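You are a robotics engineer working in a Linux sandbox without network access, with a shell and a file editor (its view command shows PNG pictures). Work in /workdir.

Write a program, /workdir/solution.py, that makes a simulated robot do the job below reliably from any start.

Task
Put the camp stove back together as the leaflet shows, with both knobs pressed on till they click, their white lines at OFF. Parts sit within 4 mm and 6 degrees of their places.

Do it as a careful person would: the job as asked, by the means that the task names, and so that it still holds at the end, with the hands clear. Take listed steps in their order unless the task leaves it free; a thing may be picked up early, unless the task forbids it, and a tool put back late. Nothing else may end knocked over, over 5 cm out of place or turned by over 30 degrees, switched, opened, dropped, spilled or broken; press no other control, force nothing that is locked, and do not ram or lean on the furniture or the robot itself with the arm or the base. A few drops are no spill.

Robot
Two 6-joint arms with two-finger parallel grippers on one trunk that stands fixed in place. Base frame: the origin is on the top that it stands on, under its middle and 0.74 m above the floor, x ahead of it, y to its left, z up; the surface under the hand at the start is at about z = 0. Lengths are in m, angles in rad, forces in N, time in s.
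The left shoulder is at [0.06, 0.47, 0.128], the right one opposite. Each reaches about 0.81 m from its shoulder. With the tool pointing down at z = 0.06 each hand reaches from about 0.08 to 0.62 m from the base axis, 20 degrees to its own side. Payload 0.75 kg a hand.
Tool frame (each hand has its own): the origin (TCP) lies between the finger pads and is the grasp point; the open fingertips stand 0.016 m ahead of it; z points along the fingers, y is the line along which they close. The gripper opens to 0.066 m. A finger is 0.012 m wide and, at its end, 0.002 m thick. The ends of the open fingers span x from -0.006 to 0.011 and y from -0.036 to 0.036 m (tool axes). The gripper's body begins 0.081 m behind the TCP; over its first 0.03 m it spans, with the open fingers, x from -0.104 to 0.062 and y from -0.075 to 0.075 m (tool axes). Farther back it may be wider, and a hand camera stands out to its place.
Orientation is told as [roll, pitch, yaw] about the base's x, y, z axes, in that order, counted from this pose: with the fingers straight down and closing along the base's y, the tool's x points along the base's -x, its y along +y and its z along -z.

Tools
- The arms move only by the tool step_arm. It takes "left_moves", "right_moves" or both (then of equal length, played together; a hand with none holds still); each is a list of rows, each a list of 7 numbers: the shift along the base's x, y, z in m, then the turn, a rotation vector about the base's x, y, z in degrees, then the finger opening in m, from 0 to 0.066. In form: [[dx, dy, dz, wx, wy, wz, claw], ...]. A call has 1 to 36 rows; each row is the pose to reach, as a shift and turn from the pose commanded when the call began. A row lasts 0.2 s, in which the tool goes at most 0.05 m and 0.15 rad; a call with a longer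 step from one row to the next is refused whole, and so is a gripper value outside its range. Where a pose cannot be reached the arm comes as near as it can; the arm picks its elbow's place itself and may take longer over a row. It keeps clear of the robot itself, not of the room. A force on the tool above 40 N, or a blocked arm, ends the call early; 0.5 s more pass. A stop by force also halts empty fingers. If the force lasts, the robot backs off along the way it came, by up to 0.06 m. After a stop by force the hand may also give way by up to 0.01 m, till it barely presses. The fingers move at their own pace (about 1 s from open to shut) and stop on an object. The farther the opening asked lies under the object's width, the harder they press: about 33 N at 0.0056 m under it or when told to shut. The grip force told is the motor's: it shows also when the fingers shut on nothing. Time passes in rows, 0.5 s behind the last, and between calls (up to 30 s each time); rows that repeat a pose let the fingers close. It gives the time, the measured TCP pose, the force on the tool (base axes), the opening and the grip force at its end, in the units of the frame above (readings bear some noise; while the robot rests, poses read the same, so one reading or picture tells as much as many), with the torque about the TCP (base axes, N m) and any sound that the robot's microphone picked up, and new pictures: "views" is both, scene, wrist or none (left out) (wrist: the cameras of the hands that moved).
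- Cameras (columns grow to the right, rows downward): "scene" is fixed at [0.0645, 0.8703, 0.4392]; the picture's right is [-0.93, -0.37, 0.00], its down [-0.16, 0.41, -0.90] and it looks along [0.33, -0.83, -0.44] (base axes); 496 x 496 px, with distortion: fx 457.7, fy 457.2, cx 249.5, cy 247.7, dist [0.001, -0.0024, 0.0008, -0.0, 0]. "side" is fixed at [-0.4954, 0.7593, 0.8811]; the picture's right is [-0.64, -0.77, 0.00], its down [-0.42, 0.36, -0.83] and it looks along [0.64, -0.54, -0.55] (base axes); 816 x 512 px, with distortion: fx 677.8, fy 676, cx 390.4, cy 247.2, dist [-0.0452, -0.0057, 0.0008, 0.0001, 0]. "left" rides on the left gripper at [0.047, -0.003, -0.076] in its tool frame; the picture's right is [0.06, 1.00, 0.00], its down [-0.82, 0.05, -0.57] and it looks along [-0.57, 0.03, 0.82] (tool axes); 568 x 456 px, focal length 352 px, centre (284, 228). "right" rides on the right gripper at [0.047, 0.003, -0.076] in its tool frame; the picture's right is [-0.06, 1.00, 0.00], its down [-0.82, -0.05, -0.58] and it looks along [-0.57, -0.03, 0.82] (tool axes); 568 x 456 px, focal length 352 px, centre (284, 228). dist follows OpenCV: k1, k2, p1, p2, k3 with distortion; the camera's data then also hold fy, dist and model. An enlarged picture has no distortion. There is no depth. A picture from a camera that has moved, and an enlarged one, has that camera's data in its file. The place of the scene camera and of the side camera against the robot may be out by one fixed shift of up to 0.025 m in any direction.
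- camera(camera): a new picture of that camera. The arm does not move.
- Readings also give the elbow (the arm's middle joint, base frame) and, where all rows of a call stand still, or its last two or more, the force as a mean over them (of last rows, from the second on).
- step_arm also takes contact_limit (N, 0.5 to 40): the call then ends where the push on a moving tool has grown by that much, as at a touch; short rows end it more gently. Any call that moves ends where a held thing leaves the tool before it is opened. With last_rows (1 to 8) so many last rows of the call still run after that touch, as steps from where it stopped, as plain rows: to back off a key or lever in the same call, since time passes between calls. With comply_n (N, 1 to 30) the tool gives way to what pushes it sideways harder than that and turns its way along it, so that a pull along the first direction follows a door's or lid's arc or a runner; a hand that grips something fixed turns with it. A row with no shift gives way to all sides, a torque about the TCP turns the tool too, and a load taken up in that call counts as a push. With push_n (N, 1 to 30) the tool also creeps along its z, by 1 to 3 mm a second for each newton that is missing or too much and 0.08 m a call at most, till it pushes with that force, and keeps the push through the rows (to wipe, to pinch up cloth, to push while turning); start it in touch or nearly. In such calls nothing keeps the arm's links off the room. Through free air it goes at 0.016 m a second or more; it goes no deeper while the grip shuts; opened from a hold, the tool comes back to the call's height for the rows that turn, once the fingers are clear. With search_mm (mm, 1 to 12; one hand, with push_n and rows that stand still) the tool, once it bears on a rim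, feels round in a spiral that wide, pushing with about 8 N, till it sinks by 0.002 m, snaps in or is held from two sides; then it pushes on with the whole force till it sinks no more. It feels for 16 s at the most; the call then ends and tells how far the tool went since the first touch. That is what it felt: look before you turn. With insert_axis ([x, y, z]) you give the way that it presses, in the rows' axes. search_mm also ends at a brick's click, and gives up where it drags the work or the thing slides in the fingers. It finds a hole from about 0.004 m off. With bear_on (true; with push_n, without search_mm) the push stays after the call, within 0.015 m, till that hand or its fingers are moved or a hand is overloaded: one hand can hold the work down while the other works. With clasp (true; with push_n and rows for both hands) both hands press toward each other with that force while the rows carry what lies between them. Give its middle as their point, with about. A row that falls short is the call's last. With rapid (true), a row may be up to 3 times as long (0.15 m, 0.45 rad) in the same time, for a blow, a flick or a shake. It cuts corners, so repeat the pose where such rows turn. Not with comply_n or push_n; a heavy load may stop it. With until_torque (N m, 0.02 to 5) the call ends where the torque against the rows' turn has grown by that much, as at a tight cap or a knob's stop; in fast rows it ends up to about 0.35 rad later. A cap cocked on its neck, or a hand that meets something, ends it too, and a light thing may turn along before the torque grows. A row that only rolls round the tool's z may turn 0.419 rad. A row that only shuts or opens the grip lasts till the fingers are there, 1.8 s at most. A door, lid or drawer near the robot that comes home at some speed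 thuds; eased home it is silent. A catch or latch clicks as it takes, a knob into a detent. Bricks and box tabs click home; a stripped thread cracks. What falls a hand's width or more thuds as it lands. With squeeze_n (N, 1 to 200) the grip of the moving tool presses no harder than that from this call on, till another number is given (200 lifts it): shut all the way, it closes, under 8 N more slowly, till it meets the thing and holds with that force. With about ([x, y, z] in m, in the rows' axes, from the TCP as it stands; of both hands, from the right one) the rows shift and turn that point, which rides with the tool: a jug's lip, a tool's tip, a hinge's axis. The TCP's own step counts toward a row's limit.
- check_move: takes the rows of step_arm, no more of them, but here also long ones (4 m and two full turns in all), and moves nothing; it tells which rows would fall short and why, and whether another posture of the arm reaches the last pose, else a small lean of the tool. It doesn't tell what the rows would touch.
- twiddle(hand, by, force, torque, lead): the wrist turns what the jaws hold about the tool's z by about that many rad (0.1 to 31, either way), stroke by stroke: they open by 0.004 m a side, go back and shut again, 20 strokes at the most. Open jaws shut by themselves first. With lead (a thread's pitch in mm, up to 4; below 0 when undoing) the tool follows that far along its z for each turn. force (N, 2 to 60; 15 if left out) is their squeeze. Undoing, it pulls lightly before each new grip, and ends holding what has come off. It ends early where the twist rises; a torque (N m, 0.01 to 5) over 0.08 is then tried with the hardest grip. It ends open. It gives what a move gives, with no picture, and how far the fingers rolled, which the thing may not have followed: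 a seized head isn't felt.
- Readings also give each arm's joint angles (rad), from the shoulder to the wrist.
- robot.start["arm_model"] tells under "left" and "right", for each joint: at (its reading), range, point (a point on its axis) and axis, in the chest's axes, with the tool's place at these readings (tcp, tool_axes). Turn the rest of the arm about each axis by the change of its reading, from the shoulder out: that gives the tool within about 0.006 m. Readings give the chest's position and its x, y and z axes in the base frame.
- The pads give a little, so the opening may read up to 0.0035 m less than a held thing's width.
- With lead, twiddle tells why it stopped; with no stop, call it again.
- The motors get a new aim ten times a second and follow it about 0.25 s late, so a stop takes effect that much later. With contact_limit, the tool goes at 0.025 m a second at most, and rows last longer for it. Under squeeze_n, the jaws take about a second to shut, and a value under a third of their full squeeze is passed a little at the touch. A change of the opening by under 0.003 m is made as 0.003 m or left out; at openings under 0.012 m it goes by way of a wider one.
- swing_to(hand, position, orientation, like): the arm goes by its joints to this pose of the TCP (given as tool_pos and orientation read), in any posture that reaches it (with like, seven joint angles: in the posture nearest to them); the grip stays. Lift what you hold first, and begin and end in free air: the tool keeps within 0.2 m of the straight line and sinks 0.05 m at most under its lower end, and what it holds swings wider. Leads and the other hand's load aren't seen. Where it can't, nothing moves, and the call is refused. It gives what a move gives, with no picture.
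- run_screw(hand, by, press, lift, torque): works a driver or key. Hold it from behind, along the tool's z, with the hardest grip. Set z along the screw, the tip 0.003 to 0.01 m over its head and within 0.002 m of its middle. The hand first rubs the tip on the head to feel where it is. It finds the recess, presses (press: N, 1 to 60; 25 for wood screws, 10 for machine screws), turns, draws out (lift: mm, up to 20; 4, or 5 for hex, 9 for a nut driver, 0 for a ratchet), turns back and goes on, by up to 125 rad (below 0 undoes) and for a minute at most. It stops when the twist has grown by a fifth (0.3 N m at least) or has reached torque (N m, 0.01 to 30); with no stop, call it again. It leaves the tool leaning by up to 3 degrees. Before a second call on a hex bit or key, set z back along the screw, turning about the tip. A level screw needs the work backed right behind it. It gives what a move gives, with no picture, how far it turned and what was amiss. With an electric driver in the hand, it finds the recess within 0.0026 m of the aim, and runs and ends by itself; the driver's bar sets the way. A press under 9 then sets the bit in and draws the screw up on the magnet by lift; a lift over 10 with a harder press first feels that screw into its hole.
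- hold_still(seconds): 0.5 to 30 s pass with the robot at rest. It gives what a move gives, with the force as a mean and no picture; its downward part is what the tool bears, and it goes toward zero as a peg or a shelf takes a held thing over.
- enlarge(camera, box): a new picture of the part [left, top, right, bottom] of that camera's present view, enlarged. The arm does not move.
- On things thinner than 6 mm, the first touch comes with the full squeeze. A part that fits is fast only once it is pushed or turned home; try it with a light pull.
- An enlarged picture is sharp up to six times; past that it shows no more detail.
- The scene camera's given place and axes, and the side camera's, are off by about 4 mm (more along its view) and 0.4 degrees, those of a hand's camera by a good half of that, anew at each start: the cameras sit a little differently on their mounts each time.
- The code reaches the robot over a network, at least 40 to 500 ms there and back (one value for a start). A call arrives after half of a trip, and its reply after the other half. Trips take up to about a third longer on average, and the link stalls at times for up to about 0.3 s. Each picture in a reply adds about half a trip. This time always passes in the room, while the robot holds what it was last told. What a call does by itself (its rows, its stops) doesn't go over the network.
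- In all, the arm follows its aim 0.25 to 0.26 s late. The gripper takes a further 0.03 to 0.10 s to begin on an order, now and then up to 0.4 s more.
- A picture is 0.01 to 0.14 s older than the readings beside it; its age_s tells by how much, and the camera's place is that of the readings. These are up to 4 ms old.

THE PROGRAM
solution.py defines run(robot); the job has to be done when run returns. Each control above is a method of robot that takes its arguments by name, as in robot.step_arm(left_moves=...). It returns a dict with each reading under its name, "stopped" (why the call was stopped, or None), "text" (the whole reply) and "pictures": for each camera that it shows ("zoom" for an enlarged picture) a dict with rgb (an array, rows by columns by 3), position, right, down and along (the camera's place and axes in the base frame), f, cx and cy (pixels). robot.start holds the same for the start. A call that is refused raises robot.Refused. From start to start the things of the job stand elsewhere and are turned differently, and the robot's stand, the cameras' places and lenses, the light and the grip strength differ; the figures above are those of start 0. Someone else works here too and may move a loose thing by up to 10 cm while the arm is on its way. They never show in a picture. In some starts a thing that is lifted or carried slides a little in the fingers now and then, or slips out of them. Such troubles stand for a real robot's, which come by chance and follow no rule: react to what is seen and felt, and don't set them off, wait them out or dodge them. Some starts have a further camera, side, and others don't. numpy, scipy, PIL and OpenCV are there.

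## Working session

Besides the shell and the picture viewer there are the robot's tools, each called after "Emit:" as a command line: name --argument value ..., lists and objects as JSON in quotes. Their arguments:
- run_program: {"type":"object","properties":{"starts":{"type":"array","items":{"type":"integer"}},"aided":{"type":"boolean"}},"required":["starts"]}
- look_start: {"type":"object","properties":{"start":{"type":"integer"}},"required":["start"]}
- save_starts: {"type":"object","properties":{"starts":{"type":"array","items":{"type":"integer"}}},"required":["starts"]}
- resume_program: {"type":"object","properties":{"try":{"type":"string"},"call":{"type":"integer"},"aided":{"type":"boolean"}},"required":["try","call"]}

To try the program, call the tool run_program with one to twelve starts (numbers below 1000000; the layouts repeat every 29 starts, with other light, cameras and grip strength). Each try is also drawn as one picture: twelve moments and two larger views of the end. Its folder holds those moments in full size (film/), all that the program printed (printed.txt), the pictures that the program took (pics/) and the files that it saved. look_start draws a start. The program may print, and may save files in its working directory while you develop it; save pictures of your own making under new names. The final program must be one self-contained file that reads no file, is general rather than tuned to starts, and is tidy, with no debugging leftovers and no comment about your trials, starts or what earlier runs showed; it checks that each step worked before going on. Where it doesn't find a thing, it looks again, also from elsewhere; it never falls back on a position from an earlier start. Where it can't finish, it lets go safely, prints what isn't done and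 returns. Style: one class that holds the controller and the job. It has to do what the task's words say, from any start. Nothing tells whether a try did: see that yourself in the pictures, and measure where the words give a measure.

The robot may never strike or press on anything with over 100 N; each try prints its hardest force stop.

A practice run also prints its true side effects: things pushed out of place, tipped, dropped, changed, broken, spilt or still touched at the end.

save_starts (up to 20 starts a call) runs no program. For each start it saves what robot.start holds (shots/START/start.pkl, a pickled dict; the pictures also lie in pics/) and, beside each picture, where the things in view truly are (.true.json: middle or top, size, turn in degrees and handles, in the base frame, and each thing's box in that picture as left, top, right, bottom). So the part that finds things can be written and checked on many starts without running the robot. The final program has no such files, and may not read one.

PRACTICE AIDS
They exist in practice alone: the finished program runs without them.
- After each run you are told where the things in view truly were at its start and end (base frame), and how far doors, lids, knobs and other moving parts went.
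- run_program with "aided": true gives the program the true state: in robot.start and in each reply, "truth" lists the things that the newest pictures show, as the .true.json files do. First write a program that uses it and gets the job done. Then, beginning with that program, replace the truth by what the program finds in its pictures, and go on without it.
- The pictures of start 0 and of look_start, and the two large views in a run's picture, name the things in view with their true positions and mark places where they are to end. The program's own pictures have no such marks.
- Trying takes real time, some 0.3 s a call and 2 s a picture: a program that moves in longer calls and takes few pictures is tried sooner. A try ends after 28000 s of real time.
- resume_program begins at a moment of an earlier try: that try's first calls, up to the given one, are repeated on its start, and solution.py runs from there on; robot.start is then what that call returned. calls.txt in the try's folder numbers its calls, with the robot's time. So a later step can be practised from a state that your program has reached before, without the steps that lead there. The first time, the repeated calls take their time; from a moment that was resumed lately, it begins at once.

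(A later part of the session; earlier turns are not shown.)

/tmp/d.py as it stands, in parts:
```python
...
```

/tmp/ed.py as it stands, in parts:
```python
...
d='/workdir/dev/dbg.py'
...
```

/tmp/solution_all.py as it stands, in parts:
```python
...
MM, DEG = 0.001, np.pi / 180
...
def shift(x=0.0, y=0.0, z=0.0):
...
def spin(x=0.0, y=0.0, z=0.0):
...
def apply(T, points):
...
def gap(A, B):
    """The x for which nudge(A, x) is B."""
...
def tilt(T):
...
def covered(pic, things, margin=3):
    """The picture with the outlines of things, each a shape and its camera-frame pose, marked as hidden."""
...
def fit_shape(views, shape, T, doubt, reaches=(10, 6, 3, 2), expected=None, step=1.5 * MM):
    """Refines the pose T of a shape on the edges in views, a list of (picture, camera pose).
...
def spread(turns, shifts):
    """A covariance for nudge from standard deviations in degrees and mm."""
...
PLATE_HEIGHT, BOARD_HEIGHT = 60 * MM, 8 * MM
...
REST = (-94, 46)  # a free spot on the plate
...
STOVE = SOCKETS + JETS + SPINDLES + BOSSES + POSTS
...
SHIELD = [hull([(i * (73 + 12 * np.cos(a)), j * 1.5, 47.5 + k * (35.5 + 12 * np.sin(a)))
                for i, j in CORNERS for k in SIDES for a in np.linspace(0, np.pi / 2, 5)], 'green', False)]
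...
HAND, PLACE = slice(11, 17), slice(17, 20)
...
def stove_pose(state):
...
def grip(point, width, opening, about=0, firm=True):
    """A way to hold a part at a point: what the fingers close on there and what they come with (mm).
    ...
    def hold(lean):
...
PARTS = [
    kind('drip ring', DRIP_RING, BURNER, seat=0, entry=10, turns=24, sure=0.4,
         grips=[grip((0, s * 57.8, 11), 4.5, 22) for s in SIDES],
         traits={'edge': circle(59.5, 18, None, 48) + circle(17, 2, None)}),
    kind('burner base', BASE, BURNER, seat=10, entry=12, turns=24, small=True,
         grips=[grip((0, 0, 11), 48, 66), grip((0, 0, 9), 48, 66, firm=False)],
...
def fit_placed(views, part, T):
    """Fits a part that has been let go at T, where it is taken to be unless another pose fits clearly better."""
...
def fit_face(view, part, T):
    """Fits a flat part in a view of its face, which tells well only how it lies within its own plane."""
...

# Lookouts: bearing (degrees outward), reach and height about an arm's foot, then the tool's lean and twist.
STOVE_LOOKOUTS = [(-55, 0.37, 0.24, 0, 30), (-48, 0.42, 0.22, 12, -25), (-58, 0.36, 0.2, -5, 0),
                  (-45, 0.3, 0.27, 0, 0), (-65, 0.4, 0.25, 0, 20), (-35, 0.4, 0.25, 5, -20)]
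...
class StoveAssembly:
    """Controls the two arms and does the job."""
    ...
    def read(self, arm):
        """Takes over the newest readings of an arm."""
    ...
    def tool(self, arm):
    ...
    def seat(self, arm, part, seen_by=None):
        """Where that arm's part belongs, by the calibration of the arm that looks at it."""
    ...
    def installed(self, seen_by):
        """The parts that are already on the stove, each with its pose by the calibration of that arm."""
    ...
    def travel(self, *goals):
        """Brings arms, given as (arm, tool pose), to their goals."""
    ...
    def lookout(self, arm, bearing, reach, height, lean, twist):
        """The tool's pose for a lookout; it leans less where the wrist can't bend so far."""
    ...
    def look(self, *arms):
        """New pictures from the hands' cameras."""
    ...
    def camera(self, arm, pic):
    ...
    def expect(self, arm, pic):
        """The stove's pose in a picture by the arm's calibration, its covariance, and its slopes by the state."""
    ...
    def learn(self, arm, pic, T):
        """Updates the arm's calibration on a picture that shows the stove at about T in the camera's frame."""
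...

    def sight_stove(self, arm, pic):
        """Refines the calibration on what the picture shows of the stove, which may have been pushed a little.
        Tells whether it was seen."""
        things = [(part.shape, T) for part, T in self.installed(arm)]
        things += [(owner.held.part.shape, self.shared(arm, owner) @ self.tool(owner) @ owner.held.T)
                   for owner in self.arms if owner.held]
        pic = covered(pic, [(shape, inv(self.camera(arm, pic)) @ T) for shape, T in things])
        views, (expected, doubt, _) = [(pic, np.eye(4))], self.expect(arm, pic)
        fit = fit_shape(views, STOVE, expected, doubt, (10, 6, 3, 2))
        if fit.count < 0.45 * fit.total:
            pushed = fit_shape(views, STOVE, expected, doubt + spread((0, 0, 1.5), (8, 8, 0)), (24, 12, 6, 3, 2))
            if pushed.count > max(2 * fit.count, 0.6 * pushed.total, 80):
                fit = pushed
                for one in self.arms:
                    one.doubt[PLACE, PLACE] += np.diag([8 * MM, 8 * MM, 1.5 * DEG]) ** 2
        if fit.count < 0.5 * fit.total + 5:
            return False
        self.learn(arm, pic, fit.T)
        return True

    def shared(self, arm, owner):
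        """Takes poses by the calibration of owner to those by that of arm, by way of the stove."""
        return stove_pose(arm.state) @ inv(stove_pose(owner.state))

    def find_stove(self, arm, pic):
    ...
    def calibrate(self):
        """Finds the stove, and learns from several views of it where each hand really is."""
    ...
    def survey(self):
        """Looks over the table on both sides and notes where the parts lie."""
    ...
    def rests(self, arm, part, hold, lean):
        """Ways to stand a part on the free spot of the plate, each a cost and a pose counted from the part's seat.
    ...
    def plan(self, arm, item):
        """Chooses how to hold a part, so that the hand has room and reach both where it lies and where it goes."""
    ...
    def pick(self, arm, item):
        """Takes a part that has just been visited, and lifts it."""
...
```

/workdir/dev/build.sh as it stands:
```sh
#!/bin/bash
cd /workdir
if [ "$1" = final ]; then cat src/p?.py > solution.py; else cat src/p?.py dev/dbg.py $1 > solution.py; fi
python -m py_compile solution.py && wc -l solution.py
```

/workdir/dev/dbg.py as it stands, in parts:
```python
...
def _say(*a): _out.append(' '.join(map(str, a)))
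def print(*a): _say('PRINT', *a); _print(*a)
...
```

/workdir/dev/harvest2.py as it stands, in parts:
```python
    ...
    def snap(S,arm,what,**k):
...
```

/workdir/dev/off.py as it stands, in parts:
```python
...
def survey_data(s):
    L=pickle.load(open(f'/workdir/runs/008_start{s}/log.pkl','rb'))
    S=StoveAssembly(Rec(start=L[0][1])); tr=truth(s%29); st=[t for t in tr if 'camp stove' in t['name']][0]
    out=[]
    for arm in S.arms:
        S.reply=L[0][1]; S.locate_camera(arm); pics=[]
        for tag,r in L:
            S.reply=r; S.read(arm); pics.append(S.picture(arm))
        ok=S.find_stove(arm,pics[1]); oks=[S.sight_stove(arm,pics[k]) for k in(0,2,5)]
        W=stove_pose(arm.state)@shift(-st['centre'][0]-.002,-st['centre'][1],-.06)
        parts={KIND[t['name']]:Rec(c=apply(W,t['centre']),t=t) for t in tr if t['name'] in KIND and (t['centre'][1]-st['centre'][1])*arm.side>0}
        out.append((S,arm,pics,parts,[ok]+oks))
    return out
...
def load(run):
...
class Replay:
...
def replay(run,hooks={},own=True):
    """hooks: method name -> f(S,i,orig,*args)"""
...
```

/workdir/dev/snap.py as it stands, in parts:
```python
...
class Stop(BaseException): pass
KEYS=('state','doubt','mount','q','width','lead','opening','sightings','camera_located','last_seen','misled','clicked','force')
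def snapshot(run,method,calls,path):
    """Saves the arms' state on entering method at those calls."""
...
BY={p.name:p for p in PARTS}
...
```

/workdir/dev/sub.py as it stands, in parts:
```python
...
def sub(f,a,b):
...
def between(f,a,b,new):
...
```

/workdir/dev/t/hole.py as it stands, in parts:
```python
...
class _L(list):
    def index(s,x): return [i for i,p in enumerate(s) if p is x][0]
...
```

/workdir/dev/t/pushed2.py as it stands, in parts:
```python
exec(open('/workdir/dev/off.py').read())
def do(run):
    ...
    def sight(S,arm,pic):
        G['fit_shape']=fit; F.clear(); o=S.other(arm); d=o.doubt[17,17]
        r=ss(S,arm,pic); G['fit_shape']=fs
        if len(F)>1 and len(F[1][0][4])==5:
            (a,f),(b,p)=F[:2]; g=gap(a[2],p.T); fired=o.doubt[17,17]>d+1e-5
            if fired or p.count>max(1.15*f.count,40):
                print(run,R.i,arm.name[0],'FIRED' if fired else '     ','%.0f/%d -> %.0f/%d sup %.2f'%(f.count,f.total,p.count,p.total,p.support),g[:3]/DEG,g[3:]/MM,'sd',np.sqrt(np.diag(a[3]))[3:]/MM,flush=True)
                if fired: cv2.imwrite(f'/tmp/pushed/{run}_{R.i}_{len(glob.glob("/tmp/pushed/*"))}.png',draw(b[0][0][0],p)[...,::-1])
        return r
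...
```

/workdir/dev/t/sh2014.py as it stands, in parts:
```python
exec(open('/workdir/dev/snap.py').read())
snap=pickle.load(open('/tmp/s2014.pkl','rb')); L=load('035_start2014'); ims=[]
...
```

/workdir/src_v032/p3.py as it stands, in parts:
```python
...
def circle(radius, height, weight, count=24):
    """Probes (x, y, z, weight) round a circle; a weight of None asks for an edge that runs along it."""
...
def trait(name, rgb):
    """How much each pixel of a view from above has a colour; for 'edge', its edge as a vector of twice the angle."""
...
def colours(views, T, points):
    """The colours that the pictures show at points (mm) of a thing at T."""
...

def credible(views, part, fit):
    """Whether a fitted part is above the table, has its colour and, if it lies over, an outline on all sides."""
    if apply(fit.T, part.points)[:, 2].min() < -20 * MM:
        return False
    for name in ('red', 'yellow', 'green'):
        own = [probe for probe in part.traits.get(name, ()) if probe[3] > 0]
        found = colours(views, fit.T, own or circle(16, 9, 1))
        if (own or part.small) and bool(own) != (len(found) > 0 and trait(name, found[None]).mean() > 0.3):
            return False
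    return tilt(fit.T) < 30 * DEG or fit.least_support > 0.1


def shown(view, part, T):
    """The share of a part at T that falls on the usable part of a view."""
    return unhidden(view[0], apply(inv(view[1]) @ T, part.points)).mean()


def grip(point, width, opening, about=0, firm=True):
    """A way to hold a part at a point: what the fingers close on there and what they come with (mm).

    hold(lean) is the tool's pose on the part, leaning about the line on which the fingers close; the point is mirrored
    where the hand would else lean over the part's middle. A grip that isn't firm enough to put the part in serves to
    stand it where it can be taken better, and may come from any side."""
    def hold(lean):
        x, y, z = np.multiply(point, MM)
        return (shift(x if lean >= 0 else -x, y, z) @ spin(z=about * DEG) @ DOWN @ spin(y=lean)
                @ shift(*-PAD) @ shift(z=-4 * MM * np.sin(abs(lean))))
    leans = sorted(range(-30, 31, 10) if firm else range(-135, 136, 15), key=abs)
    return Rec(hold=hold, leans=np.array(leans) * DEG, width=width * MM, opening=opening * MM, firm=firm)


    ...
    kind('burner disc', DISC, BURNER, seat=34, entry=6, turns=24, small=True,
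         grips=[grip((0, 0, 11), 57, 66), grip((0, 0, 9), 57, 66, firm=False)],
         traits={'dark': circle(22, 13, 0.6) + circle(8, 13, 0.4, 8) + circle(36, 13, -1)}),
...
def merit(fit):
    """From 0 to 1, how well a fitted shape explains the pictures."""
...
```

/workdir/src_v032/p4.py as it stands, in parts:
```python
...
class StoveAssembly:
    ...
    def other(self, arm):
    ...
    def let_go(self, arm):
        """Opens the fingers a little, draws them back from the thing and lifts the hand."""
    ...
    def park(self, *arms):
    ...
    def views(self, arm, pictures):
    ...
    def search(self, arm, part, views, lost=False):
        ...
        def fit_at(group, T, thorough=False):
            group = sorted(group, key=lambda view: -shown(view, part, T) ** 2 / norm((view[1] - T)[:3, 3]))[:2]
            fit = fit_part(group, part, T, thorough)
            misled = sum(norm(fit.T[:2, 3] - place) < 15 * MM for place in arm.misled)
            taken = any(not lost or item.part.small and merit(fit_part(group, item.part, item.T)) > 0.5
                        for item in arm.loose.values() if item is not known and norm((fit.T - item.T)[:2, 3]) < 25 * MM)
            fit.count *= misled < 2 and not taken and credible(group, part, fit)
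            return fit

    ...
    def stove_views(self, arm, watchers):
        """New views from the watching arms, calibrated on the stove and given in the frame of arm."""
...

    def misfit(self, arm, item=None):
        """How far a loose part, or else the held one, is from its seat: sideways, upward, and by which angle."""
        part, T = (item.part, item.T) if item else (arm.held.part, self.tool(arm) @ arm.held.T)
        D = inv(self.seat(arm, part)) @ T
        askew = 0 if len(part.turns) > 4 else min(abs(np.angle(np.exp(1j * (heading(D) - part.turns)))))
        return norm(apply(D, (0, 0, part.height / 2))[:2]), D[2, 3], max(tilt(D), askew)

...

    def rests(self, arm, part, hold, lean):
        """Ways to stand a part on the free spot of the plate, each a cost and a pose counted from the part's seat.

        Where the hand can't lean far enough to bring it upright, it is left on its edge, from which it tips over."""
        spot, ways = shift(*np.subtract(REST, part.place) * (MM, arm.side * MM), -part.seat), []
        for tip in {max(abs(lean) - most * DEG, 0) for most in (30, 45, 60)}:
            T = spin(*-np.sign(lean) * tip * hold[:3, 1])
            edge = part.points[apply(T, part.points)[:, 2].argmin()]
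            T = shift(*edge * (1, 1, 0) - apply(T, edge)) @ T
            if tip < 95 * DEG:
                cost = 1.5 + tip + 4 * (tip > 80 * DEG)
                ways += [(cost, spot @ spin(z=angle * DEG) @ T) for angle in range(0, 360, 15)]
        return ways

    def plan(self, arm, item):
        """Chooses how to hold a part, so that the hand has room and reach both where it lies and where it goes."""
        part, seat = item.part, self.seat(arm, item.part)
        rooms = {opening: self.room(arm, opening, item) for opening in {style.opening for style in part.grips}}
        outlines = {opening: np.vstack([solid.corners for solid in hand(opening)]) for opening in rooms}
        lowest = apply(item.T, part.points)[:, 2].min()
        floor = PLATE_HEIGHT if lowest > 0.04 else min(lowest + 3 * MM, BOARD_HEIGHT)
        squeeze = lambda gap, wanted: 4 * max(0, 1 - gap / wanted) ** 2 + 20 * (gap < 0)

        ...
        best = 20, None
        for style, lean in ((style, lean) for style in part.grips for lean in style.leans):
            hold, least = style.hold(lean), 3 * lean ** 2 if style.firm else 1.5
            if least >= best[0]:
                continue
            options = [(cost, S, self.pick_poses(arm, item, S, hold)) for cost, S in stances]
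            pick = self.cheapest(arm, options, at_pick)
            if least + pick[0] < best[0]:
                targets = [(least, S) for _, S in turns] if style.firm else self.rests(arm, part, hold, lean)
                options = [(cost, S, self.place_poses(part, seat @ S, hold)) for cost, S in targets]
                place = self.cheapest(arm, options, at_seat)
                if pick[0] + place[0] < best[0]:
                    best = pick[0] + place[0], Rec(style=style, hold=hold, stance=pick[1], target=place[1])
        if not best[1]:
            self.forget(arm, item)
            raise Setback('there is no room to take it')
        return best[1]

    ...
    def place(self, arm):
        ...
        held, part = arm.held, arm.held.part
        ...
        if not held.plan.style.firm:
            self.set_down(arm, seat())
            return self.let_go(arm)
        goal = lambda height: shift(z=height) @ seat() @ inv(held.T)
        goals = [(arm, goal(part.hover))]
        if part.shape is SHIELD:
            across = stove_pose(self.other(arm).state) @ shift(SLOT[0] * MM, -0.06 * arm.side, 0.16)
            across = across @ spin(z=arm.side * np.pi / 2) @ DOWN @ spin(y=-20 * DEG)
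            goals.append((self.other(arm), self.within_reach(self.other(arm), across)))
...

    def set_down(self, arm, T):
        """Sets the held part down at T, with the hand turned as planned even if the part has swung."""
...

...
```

View /tmp/a.png

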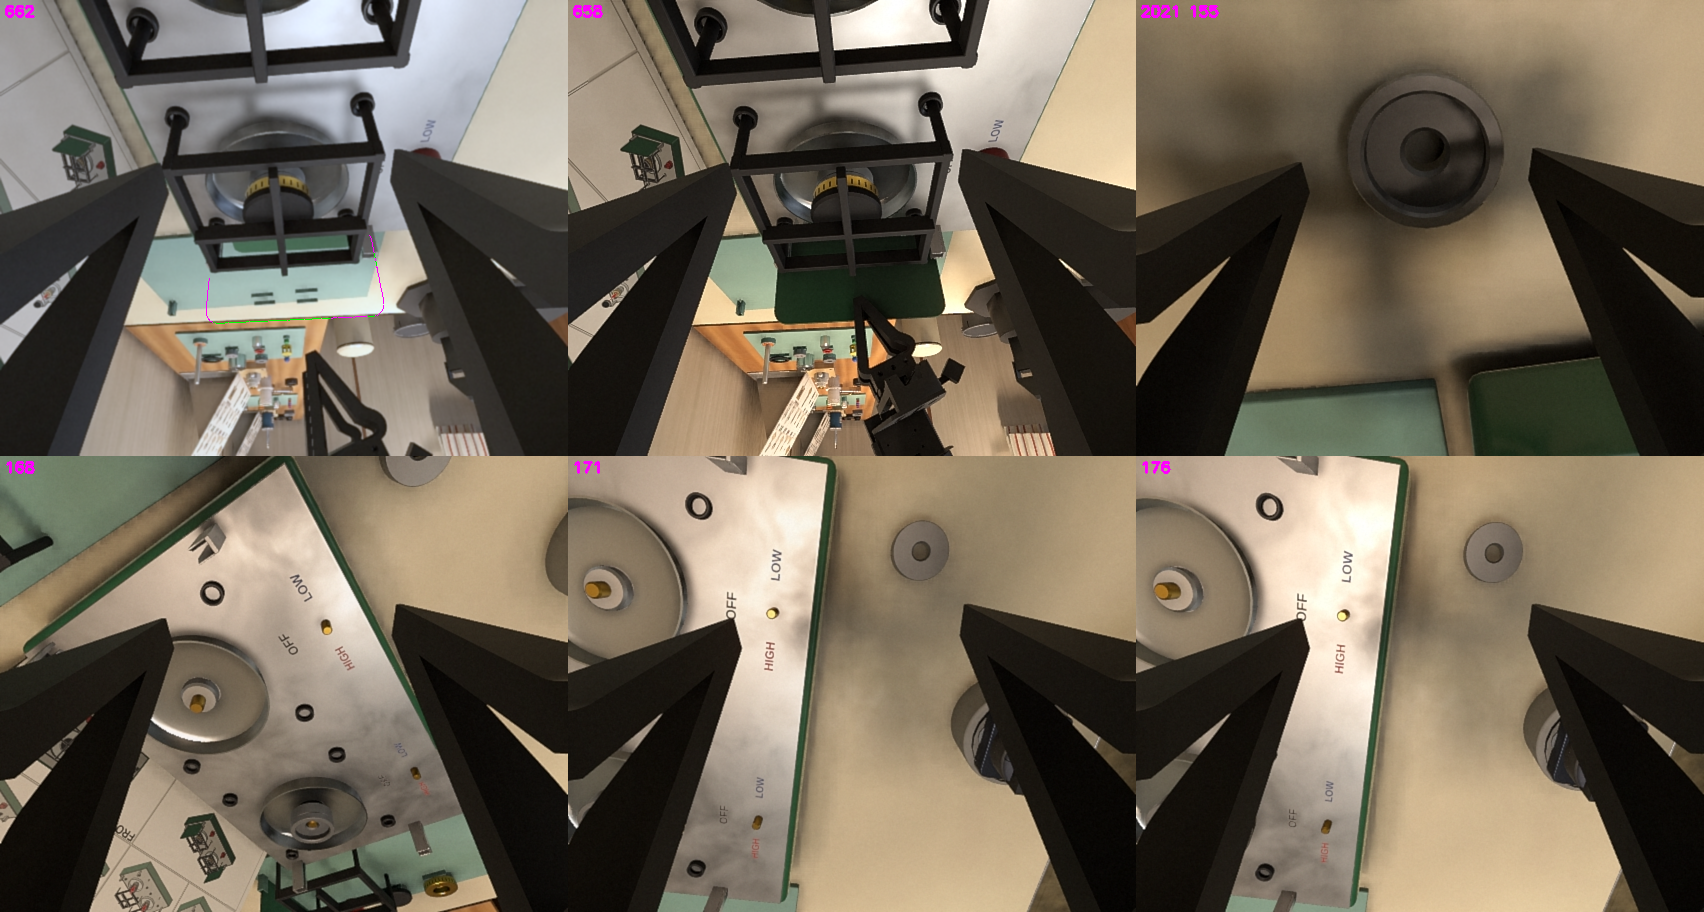

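```bash
cd /workdir && cat dev/sub.py && python - <<'E'
exec(open('/workdir/dev/sub.py').read())
# colour check
between(p3,'def credible(','def shown(','''def credible(views, part, fit):
    """Whether a fitted part is above the table, has its colour and, if it lies over, an outline on all sides.

    Glare can wash a colour out, so a very good fit does without it."""
    if apply(fit.T, part.points)[:, 2].min() < -20 * MM:
        return False
    for name in ('red', 'yellow', 'green'):
        own = [probe for probe in part.traits.get(name, ()) if probe[3] > 0]
        found = colours(views, fit.T, own or circle(16, 9, 1))
        shows = len(found) > 0 and trait(name, found[None]).mean() > 0.3
        if own and not shows and merit(fit) < 0.6 or part.small and shows and not own:
            return False
    return tilt(fit.T) < 30 * DEG or fit.least_support > 0.1


''')
sub(p3,"range(-135, 136, 15)","range(-165, 181, 15)")
E
sed -n '/^def credible/,/^def grip/p' src/p3.py; ls runs/*/log.pkl | awk -F/ '{print $2}' | tr '\n' ' '
```

```text
p1,p2,p3,p4=['/workdir/src/p%d.py'%k for k in (1,2,3,4)]
def sub(f,a,b):
    s=open(f).read(); assert s.count(a)==1,(f,a,s.count(a)); open(f,'w').write(s.replace(a,b))
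def between(f,a,b,new):
    s=open(f).read(); assert s.count(a)==1,(f,a,s.count(a)); i=s.index(a); j=s.index(b,i+1); open(f,'w').write(s[:i]+new+s[j:])
def credible(views, part, fit):
    """Whether a fitted part is above the table, has its colour and, if it lies over, an outline on all sides.

    Glare can wash a colour out, so a very good fit does without it."""
    if apply(fit.T, part.points)[:, 2].min() < -20 * MM:
        return False
    for name in ('red', 'yellow', 'green'):
        own = [probe for probe in part.traits.get(name, ()) if probe[3] > 0]
        found = colours(views, fit.T, own or circle(16, 9, 1))
        shows = len(found) > 0 and trait(name, found[None]).mean() > 0.3
        if own and not shows and merit(fit) < 0.6 or part.small and shows and not own:
            return False
    return tilt(fit.T) < 30 * DEG or fit.least_support > 0.1


def shown(view, part, T):
    """The share of a part at T that falls on the usable part of a view."""
    return unhidden(view[0], apply(inv(view[1]) @ T, part.points)).mean()


def grip(point, width, opening, about=0, firm=True):
005_start0 006_start0 006_start1 007_start0 008_start13 008_start15 008_start18 008_start2 008_start22 008_start25 008_start28 008_start4 008_start5 008_start6 008_start7 008_start9 009_start0 009_start2 009_start4 009_start7 010_start0 011_start0 011_start1 012_start0 013_start20 014_start20 015_start20 016_start0 016_start2 016_start4 016_start7 017_start0 017_start11 017_start12 017_start2 017_start20 017_start28 017_start6 017_start7 019_start0 019_start20 020_start2 020_start28 020_start32 020_start37 020_start39 020_start43 020_start45 020_start46 021_start34 021_start37 021_start38 021_start42 021_start44 021_start47 021_start48 021_start50 021_start51 021_start52 021_start53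 021_start57 022_start0 022_start2 023_start0 023_start2 024_start30 024_start34 024_start37 024_start38 024_start40 024_start44 024_start51 024_start54 024_start55 024_start56 025_start58 025_start60 025_start61 025_start62 025_start64 025_start65 025_start68 025_start70 025_start71 025_start72 025_start74 025_start75 026_start59 026_start63 026_start66 026_start67 026_start73 026_start76 026_start77 026_start78 026_start79 026_start81 026_start82 026_start86 029_start1034 030_start0 030_start1 030_start4 030_start5 030_start6 030_start9 031_start1 031_start13 031_start15 031_start4 031_start7 031_start9 035_start2014 035_start2021 
```

```bash
cd /workdir && cat dev/t/cred.py | head -40; python - <<'E'
exec(open('/workdir/dev/sub.py').read())
between(p4,'    def sight_stove(','    def shared(','''    def sight_stove(self, arm, pic):
        """Refines the calibration on what the picture shows of the stove, which may have been pushed a little.
        Tells whether it was seen."""
        things = [(part.shape, T) for part, T in self.installed(arm)]
        things += [(owner.held.part.shape, self.shared(arm, owner) @ self.tool(owner) @ owner.held.T)
                   for owner in self.arms if owner.held]
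        pic = covered(pic, [(shape, inv(self.camera(arm, pic)) @ T) for shape, T in things])
        views, (expected, doubt, _) = [(pic, np.eye(4))], self.expect(arm, pic)
        fit = fit_shape(views, STOVE, expected, doubt, (10, 6, 3, 2))
        if fit.count < 0.45 * fit.total and fit.total > 60:
            wide = doubt + spread((0, 0, 3), (12, 12, 0))
            pushed = max((fit_shape(views, STOVE, expected @ push, wide, (16, 10, 6, 3, 2), expected)
                          for push in PUSHES), key=lambda fit: fit.count)
            if pushed.count > max(2 * fit.count, 0.55 * pushed.total, 80):
                fit = pushed
                for one in self.arms:
                    one.state[PLACE] += gap(expected, pushed.T)[[3, 4, 2]]
                    one.doubt[PLACE, PLACE] += np.diag([3 * MM, 3 * MM, 1 * DEG]) ** 2
        if fit.count < 0.5 * fit.total + 5:
            return False
        self.learn(arm, pic, fit.T)
        return True

''')
sub(p4,'''# Lookouts: bearing''','''# Ways in which the stove may have been pushed.
PUSHES = [shift(x * MM, y * MM) @ spin(z=angle * DEG) for x in (-12, 0, 12) for y in (-12, 0, 12) for angle in (-3, 0, 3)]

# Lookouts: bearing''')
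E
cat > dev/t/pushed3.py <<'E'
exec(open('/workdir/dev/off.py').read())
def do(run):
    def h(S,i,orig,arm,pic):
        things=[(p.shape,T) for p,T in S.installed(arm)]+[(o.held.part.shape,S.shared(arm,o)@S.tool(o)@o.held.T) for o in S.arms if o.held]
        p=covered(pic,[(sh,inv(S.camera(arm,pic))@T) for sh,T in things]); views=[(p,np.eye(4))]; ex,doubt,_=S.expect(arm,p)
        fit=fit_shape(views,STOVE,ex,doubt,(10,6,3,2))
        if fit.count<.45*fit.total and fit.total>60:
            t=time.time(); wide=doubt+spread((0,0,3),(12,12,0))
            pu=max((fit_shape(views,STOVE,ex@P,wide,(16,10,6,3,2),ex) for P in PUSHES),key=lambda f:f.count)
            print(run,i,arm.name[0],'FIRED' if pu.count>max(2*fit.count,.55*pu.total,80) else '     ','%.0f/%d -> %.0f/%d'%(fit.count,fit.total,pu.count,pu.total),(gap(ex,pu.T)*np.repeat([1/DEG,1000],3)).round(1),'%.1fs'%(time.time()-t),flush=True)
        return orig()
    try: replay(run,{'sight_stove':h})
    except Exception as e: print(run,'ERR',repr(e))
for run in sys.argv[1:]: do(run)
E
export OMP_NUM_THREADS=1 OPENBLAS_NUM_THREADS=1
(timeout 560 python dev/t/pushed3.py 026_start59 026_start63 026_start66 026_start67 026_start73 026_start76 025_start58 025_start60 > /tmp/p1.txt 2>&1 &
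timeout 560 python dev/t/pushed3.py 035_start2021 026_start77 026_start78 026_start79 026_start81 026_start82 026_start86 025_start61 > /tmp/p2.txt 2>&1; wait); cat /tmp/p1.txt /tmp/p2.txt
```

```text
exec(open('/workdir/dev/ds.py').read())
import collections
stat=collections.defaultdict(list)
for run in RUNS[int(sys.argv[1])::2]:
    if run[:3] not in ('021','022','023','024'): continue
    R=Run(run)
    for e in R.E:
        if e['what']!='inspect' or 'after' not in e or (e['i'],e['arm']) not in R.looks: continue
        part=PART[e['part']]; v=R.view(R.looks[e['i'],e['arm']])
        f=fit_part([v],part,e['before'])
        if merit(f)<part.sure: f=fit_part([v],part,e['before'],True)
        ok=merit(f)>(0.55 if part.shape is SHIELD else .4) and credible([v],part,f)
        stat[part.name].append(merit(f))
        if not ok or tilt(f.T)>.5: print(run,e['i'],part.name,'ok' if ok else 'REJ','m%.2f'%merit(f),'least%.2f'%f.least_support,P(f.T),'was',P(e['after']))
for k,v in stat.items(): print(k,len(v),np.round(np.percentile(v,[0,5,50]),2))
026_start86 45 l       20/63 -> 57/70 [ 0.   0.   2.2  5.4 -4.1 -0. ] 0.6s
```

```bash
cd /workdir && python - <<'E'
exec(open('/workdir/dev/sub.py').read())
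sub(p4,'''PUSHES = [shift(x * MM, y * MM) @ spin(z=angle * DEG) for x in (-12, 0, 12) for y in (-12, 0, 12) for angle in (-3, 0, 3)]''',
'''PUSHES = [shift(x * MM, y * MM) @ spin(z=a * DEG) for x in (-12, 0, 12) for y in (-12, 0, 12) for a in (-3, 0, 3)]''')
# a part that is already on the stove is never taken for a lost one
sub(p4,'''            fit.count *= misled < 2 and not taken and credible(group, part, fit)
''','''            twin = any(other is part and norm((fit.T - T)[:2, 3]) < 0.05 for other, T in self.installed(arm))
            fit.count *= misled < 2 and not taken and not twin and credible(group, part, fit)
''')
between(p4,'    def rests(','    def plan(','''    def rests(self, arm, part, hold, lean, lying):
        """Ways to set a part down on the free spot of the plate, each a cost and a pose counted from the part's seat.

        Where the hand can't lean far enough to bring it upright, it is left on its edge, from which it tips over.
        Failing that it is set down as it lies, for there the hand has more room to lean."""
        spot = shift(*np.subtract(REST, part.place) * (MM, arm.side * MM), -part.seat)
        points = apply(lying, part.points)
        ways = [(10, shift(*-points.mean(0)[:2], -points[:, 2].min()) @ lying)]
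        for tip in {max(abs(lean) - most * DEG, 0) for most in (30, 45, 60)}:
            T = spin(*-np.sign(lean) * tip * hold[:3, 1])
            edge = part.points[apply(T, part.points)[:, 2].argmin()]
            if tip < 95 * DEG:
                ways.append((1.5 + tip + 4 * (tip > 80 * DEG), shift(*edge * (1, 1, 0) - apply(T, edge)) @ T))
        return [(cost, spot @ spin(z=angle * DEG) @ T) for cost, T in ways for angle in range(0, 360, 15)]

''')
sub(p4,'''                targets = [(least, S) for _, S in turns] if style.firm else self.rests(arm, part, hold, lean)
''','''                targets = ([(least, S) for _, S in turns] if style.firm else
                           self.rests(arm, part, hold, lean, item.T @ pick[1]))
''')
E
cat dev/t/plan.py | head -50; cat dev/x_flip.py
```

```text
exec(open('/workdir/dev/off.py').read())
for s in [int(a) for a in sys.argv[1:]] or STARTS:
    for S,arm,pics,parts,oks in survey_data(s):
        o=[]; t=time.time()
        for part in PARTS:
            if S.search(arm,part,S.views(arm,pics[2:])): it=arm.loose[part.name]; d=(apply(it.T,[0,0,part.height/2])-parts[part.name].c)*1000; o.append('%.0f,%.0f,%.0f t%d/%d'%(*d,tilt(it.T)/DEG,parts[part.name].t['tilt']))
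            else: o.append(None)
        print(s,arm.name[0],''.join('-+'[k] for k in oks),' | '.join(map(str,o)),round(time.time()-t,1)); o=[]; t=time.time()
        for part in PARTS:
            if part.name not in arm.loose: continue
            it=arm.loose[part.name]
            try: r=S.plan(arm,it); o.append('w%.0f %.0f %.0f %.0f'%(r.style.width/MM,np.arcsin(r.hold[2,0]) / DEG, heading(it.T @ r.stance @ r.hold @ DOWN) / DEG, heading(r.target @ r.hold @ DOWN) / DEG)+' ROCK'*int(tilt(r.stance)>.01)+' REST'*int(not r.style.firm))
            except Setback as e: o.append(str(e))
            arm.loose.pop(part.name,0); arm.placed[part.name]=part
        for a in S.arms: a.placed={}
        print('        ',' | '.join(o),round(time.time()-t,1))

ATTEMPTS = 3
def _flip(S, arm, part):
    F = shift(z=part.height / 2) @ spin(x=np.pi) @ shift(z=-part.height / 2)
    item = S.locate(arm, part)
    plan = S.plan(arm, item)
    S.travel((arm, S.pick_poses(part, item.T @ plan.stance, plan.hold)[2])); S.inspect(arm, item)
    def fake(f):
        def g(arm, item):
            item.T = item.T @ F; f(arm, item); item.T = item.T @ F
        return g
    item.T = item.T @ F
    S.inspect, S.refit = fake(S.inspect), fake(S.refit)
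    grips = part.grips
    if part.shape is KNOB: part.grips = [grip((0, 0, 17), 35.8, 52, a, firm=False) for a in range(0, 360, 30)]
    try:
        S.pick(arm, item); S.place(arm)
    except Setback:
        if part.name in arm.loose: item.T = item.T @ F
        raise
    finally:
        del S.inspect, S.refit; part.grips = grips
    spot = apply(stove_pose(arm.state), (REST[0] * MM, arm.side * REST[1] * MM, 0))
    back = lambda d: spot - d * np.r_[unit(spot[:2] - arm.points[0, :2]), 0]
    for d, dist, lean in ():
        S.travel((arm, S.lookout_at(arm, back(d), dist, lean))); pic, = S.look(arm); S.sight_stove(arm, pic)
        _say('#%d' % (len(S.robot.log) - 1), 'FLIPPIC', arm.name, part.name)
def _job(robot):
    S = StoveAssembly(robot); S.calibrate(); S.survey()
    for part in PARTS[:6]:
        for arm in S.arms:
            try:
                if part.small: _flip(S, arm, part)
            except Setback as e:
                _say('FLIP FAILED', e); S.recover(arm)
            try:
                seen = arm.last_seen
                S.install(arm, part)
            except Setback as e:
                _say('INSTALL FAILED', e); S.recover(arm); arm.loose.pop(part.name, 0)
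```

```bash
cd /workdir && cat > dev/t/flipmap.py <<'E'
exec(open('/workdir/dev/snap.py').read())
run='035_start2021'
if not os.path.exists('/tmp/s2021.pkl'): snapshot(run,'install',range(16,19),'/tmp/s2021.pkl') if 0 else None
L=load(run); S=StoveAssembly(Replay(L)); S.calibrate(); S.survey()
name=sys.argv[1]; arm=S.arms[int(sys.argv[2])]; part=BY[name]; k=PARTS.index(part)
for a in S.arms:
    for p in PARTS[:k]: a.placed[p.name]=p; a.loose.pop(p.name,0)
F=shift(z=part.height)@spin(x=np.pi) if name!='knob' else shift(z=.0228)@spin(x=146*DEG)
st=stove_pose(arm.state)
def tryit(T):
    arm.loose[name]=it=Rec(part=part,T=T)
    try: r=S.plan(arm,it)
    except Setback: return 'X'
    t=tilt(r.target)/DEG
    return 'A' if t>100 else 'f' if t>80 else 'F'
t=time.time(); print(name,arm.name,'rest:',tryit(st@shift(REST[0]*MM,arm.side*REST[1]*MM)@F),'2021:',tryit(shift(.118,.149*arm.side)@F),'%.1fs'%(time.time()-t))
for x in np.arange(.42,0.03,-.05):
    row=''
    for y in np.arange(0,.5,.05):
        p=apply(inv(st),(x,y*arm.side,0)); on=abs(p[0])<.13 and abs(p[1])<.21
        if np.hypot(x,y)<.13 or np.hypot(x-.06,y-.47)<.14 or (not on and abs(p[0])<.155 and abs(p[1])<.235): row+='.'; continue
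        z=PLATE_HEIGHT+(.004 if np.hypot(p[0]-.025,abs(p[1])-.098)<.06 else 0) if on else 0.002
        c=tryit(shift(x,y*arm.side,z)@F); row+=c+'' 
    print('%.2f'%x,row,flush=True)
E
export OMP_NUM_THREADS=1 OPENBLAS_NUM_THREADS=1
(timeout 500 python dev/t/flipmap.py 'burner base' 1 > /tmp/p1.txt 2>&1 & timeout 500 python dev/t/flipmap.py 'burner disc' 0 > /tmp/p2.txt 2>&1; wait); cat /tmp/p1.txt /tmp/p2.txt
```

```text
burner base right rest: F 2021: A 1.1s
0.42 FFFFFXXXXA
0.37 FFFFFXAFAf
0.32 FFFFFFfFFA
0.27 FFFFFFAAFF
0.22 .FFFFFFFFA
0.17 AAAAAFFF..
0.12 .AAAFFF...
0.07 ...FFFF...
burner disc left rest: f 2021: X 1.3s
0.42 ffFAF.XXXX
0.37 fAFFFXXXXA
0.32 FAFFFXXXXA
0.27 FfFFFXAAAA
0.22 FFFFFAAAXX
0.17 XXXXXAAX..
0.12 .XXXXAX...
0.07 ...XXXX...
```

```bash
cd /workdir && python - <<'E'
exec(open('/workdir/dev/sub.py').read())
sub(p3,"grip((0, 0, 9), 57, 66, firm=False)","grip((0, 0, 8), 57, 66, firm=False)")
E
export OMP_NUM_THREADS=1 OPENBLAS_NUM_THREADS=1
(timeout 500 python dev/t/flipmap.py 'burner disc' 0 > /tmp/p1.txt 2>&1 & (timeout 200 python dev/t/flipmap.py 'flame ring' 1;timeout 300 python dev/t/flipmap.py 'knob' 1) > /tmp/p2.txt 2>&1; wait); cat /tmp/p1.txt /tmp/p2.txt
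```

```text
burner disc left rest: f 2021: A 1.2s
0.42 fAFAF.XXXF
0.37 fAFFFXXXFF
0.32 FAFFFXfFFF
0.27 FAFFFFFFFF
0.22 FFFFFFFFFF
0.17 XAAAAFFF..
0.12 .AAAAAf...
0.07 ...FFFF...
flame ring right rest: F 2021: A 1.2s
0.42 FFFFFXXXXA
0.37 FAFFFXAFAf
0.32 FFAFFFFFFF
0.27 FFFFFFFAFF
0.22 .FFFFFFFFF
0.17 AAAAAFFF..
0.12 .AAAFFF...
0.07 ...FFFF...
knob right rest: A 2021: A 1.3s
0.42 AAFXFFFFFA
0.37 AAXAFFFFFA
0.32 AAfXFFFFFA
0.27 AAAAFFFFFA
0.22 .FFFFFFFFA
0.17 fAAAAFFA..
0.12 .AAAFFA...
0.07 ...FFXX...
```

```bash
cd /workdir && python - <<'E'
exec(open('/workdir/dev/sub.py').read())
sub(p4,'''        Failing that it is set down as it lies, for there the hand has more room to lean."""
''','''        Failing that it is brought there as it lies, for there the hand has more room to lean."""
''')
sub(p4,'''        ways = [(10, shift(*-points.mean(0)[:2], -points[:, 2].min()) @ lying)]
''','''        elsewhere = norm(points.mean(0) - (self.seat(arm, part) @ spot)[:3, 3]) > 0.04
        ways = [(10, shift(*-points.mean(0)[:2], -points[:, 2].min()) @ lying)] if elsewhere else []
''')
between(p4,'''        self.let_go(arm)
        arm.last_seen = seat()
''','    def set_down(','''        self.let_go(arm)
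        self.observe(arm, part, watchers, seat())
        if len(watchers) > 1:
            self.park(self.other(arm))

''')
sub(p4,'''    def misfit(self''','''    def observe(self, arm, part, watchers, T):
        """Looks how a part that was left at T sits, and notes it if it is seen."""
        views, arm.last_seen = self.stove_views(arm, watchers), T
        fit = fit_face(views[1], part, T) if part.shape is SHIELD else fit_placed(views, part, T)
        if merit(fit) > 0.35 and credible(views[-1:], part, fit):
            arm.loose[part.name] = Rec(part=part, T=fit.T)

    def misfit(self''')
E
export OMP_NUM_THREADS=1 OPENBLAS_NUM_THREADS=1
timeout 300 python dev/t/flipmap.py 'knob' 1 | head -3; sed -n '/def place(self/,/def set_down/p' src/p4.py
```

```text
knob right rest: X 2021: A 1.3s
0.42 AAFXFFFFFA
0.37 AAXAFFFFFA
    def place(self, arm):
        """Carries the held part to the stove, puts it in, lets go and looks how it sits."""
        held, part = arm.held, arm.held.part
        seat = lambda: self.seat(arm, part) @ held.plan.target
        if not held.plan.style.firm:
            self.set_down(arm, seat())
            return self.let_go(arm)
        goal = lambda height: shift(z=height) @ seat() @ inv(held.T)
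        goals = [(arm, goal(part.hover))]
        if part.shape is SHIELD:
            across = stove_pose(self.other(arm).state) @ shift(SLOT[0] * MM, -0.06 * arm.side, 0.16)
            across = across @ spin(z=arm.side * np.pi / 2) @ DOWN @ spin(y=-20 * DEG)
            goals.append((self.other(arm), self.within_reach(self.other(arm), across)))
        watchers = [watcher for watcher, _ in goals]
        self.travel(*goals)
        for _ in range(4):
            if self.insert(arm, watchers, goal):
                break
            self.glide(arm, shift(z=goal(part.hover)[2, 3] - self.tool(arm)[2, 3]) @ self.tool(arm))
        else:
            raise Setback('it would not go into its seat')
        self.let_go(arm)
        self.observe(arm, part, watchers, seat())
        if len(watchers) > 1:
            self.park(self.other(arm))

    def set_down(self, arm, T):Traceback (most recent call last):
  File "/workdir/dev/t/flipmap.py", line 24, in <module>
    print('%.2f'%x,row,flush=True)
    ~~~~~^^^^^^^^^^^^^^^^^^^^^^^^^
BrokenPipeError: [Errno 32] Broken pipe
Exception ignored on flushing sys.stdout:
BrokenPipeError: [Errno 32] Broken pipe
```

```bash
cd /workdir && cat > dev/t/fliprest.py <<'E'
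exec(open('/workdir/dev/snap.py').read())
for run in sys.argv[1:]:
    L=load(run); S=StoveAssembly(Replay(L))
    S=None
    def h(S_,i,orig):
        global S
        orig(); S=S_; raise Stop()
    try: replay(run,{'survey':h})
    except Stop: pass
    N=StoveAssembly(Replay(L))
    for x,y in zip(N.arms,S.arms):
        for k in KEYS: setattr(x,k,getattr(y,k))
        x.loose={n:Rec(part=BY[n],T=v.T) for n,v in y.loose.items()}
    S=N
    for name in ('burner base','flame ring','burner disc','knob'):
        part=BY[name]; k=PARTS.index(part)
        for a in S.arms:
            for p in PARTS[:k]: a.placed[p.name]=p; a.loose.pop(p.name,0)
        for arm in S.arms:
            st=stove_pose(arm.state); row=''
            for ang in range(0,360,30 if name=='knob' else 400):
                F=spin(z=ang*DEG)@spin(x=(140 if name=='knob' else 180)*DEG); P=apply(F,part.points); F=shift(*-P.mean(0)[:2],-P[:,2].min())@F
                arm.loose[name]=it=Rec(part=part,T=st@shift(REST[0]*MM,arm.side*REST[1]*MM)@F)
                try: r=S.plan(arm,it); t=tilt(r.target)/DEG; row+='A' if t>100 else 'f' if t>80 else 'F'
                except Setback: row+='X'
            print(run,(arm.state[PLACE][:2]*1000).round(),name,arm.name,row,flush=True)
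E
export OMP_NUM_THREADS=1 OPENBLAS_NUM_THREADS=1
(timeout 500 python dev/t/fliprest.py 035_start2021 026_start59 > /tmp/p1.txt 2>&1 & timeout 500 python dev/t/fliprest.py 035_start2014 026_start74 026_start76 > /tmp/p2.txt 2>&1; wait); cat /tmp/p1.txt /tmp/p2.txt | cut -c1-150
```

```text
035_start2021 [329.  15.] burner base left F
035_start2021 [350.  -1.] burner base right F
035_start2021 [329.  15.] flame ring left F
035_start2021 [350.  -1.] flame ring right F
035_start2021 [329.  15.] burner disc left f
035_start2021 [350.  -1.] burner disc right f
035_start2021 [329.  15.] knob left FXfffffFXfXX
035_start2021 [350.  -1.] knob right fFFFfXXFXFfF
026_start59 [380. -32.] burner base left F
026_start59 [373. -28.] burner base right F
026_start59 [380. -32.] flame ring left F
026_start59 [373. -28.] flame ring right F
026_start59 [380. -32.] burner disc left F
026_start59 [373. -28.] burner disc right F
026_start59 [380. -32.] knob left FFFFFFFFFFFF
026_start59 [373. -28.] knob right FFFFFFFFFFFF
035_start2014 [381. -39.] burner base left F
035_start2014 [376. -38.] burner base right F
035_start2014 [381. -39.] flame ring left F
035_start2014 [376. -38.] flame ring right F
035_start2014 [381. -39.] burner disc left F
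035_start2014 [376. -38.] burner disc right F
035_start2014 [381. -39.] knob left FFFFFFFFFFFF
035_start2014 [376. -38.] knob right FFFFFFFFFFFF
Traceback (most recent call last):
  File "/workdir/dev/t/fliprest.py", line 3, in <module>
    L=load(run); S=StoveAssembly(Replay(L))
  File "<string>", line 33, in load
FileNotFoundError: [Errno 2] No such file or directory: '/workdir/runs/026_start74/log.pkl'
```

```bash
cd /workdir && cat > dev/x_review.py <<'E'

def _job(robot):
    S = StoveAssembly(robot); S.run()
    if any(len(a.placed) < 7 for a in S.arms): return
    for n, view in enumerate(STOVE_LOOKOUTS):
        S.travel(*[(a, S.lookout(a, *view)) for a in S.arms])
        pics = S.look(*S.arms)
        _say('REVIEW', n, len(robot.log) - 1, [S.sight_stove(a, p) for a, p in zip(S.arms, pics)])
        _pk.dump([{k: getattr(a, k) for k in ('state', 'doubt', 'mount', 'q', 'width')} for a in S.arms], open('review%d.pkl' % (len(robot.log) - 1), 'wb'))
    S.park(*S.arms)
E
dev/build.sh dev/x_review.py
```

```text
1660 solution.py
```

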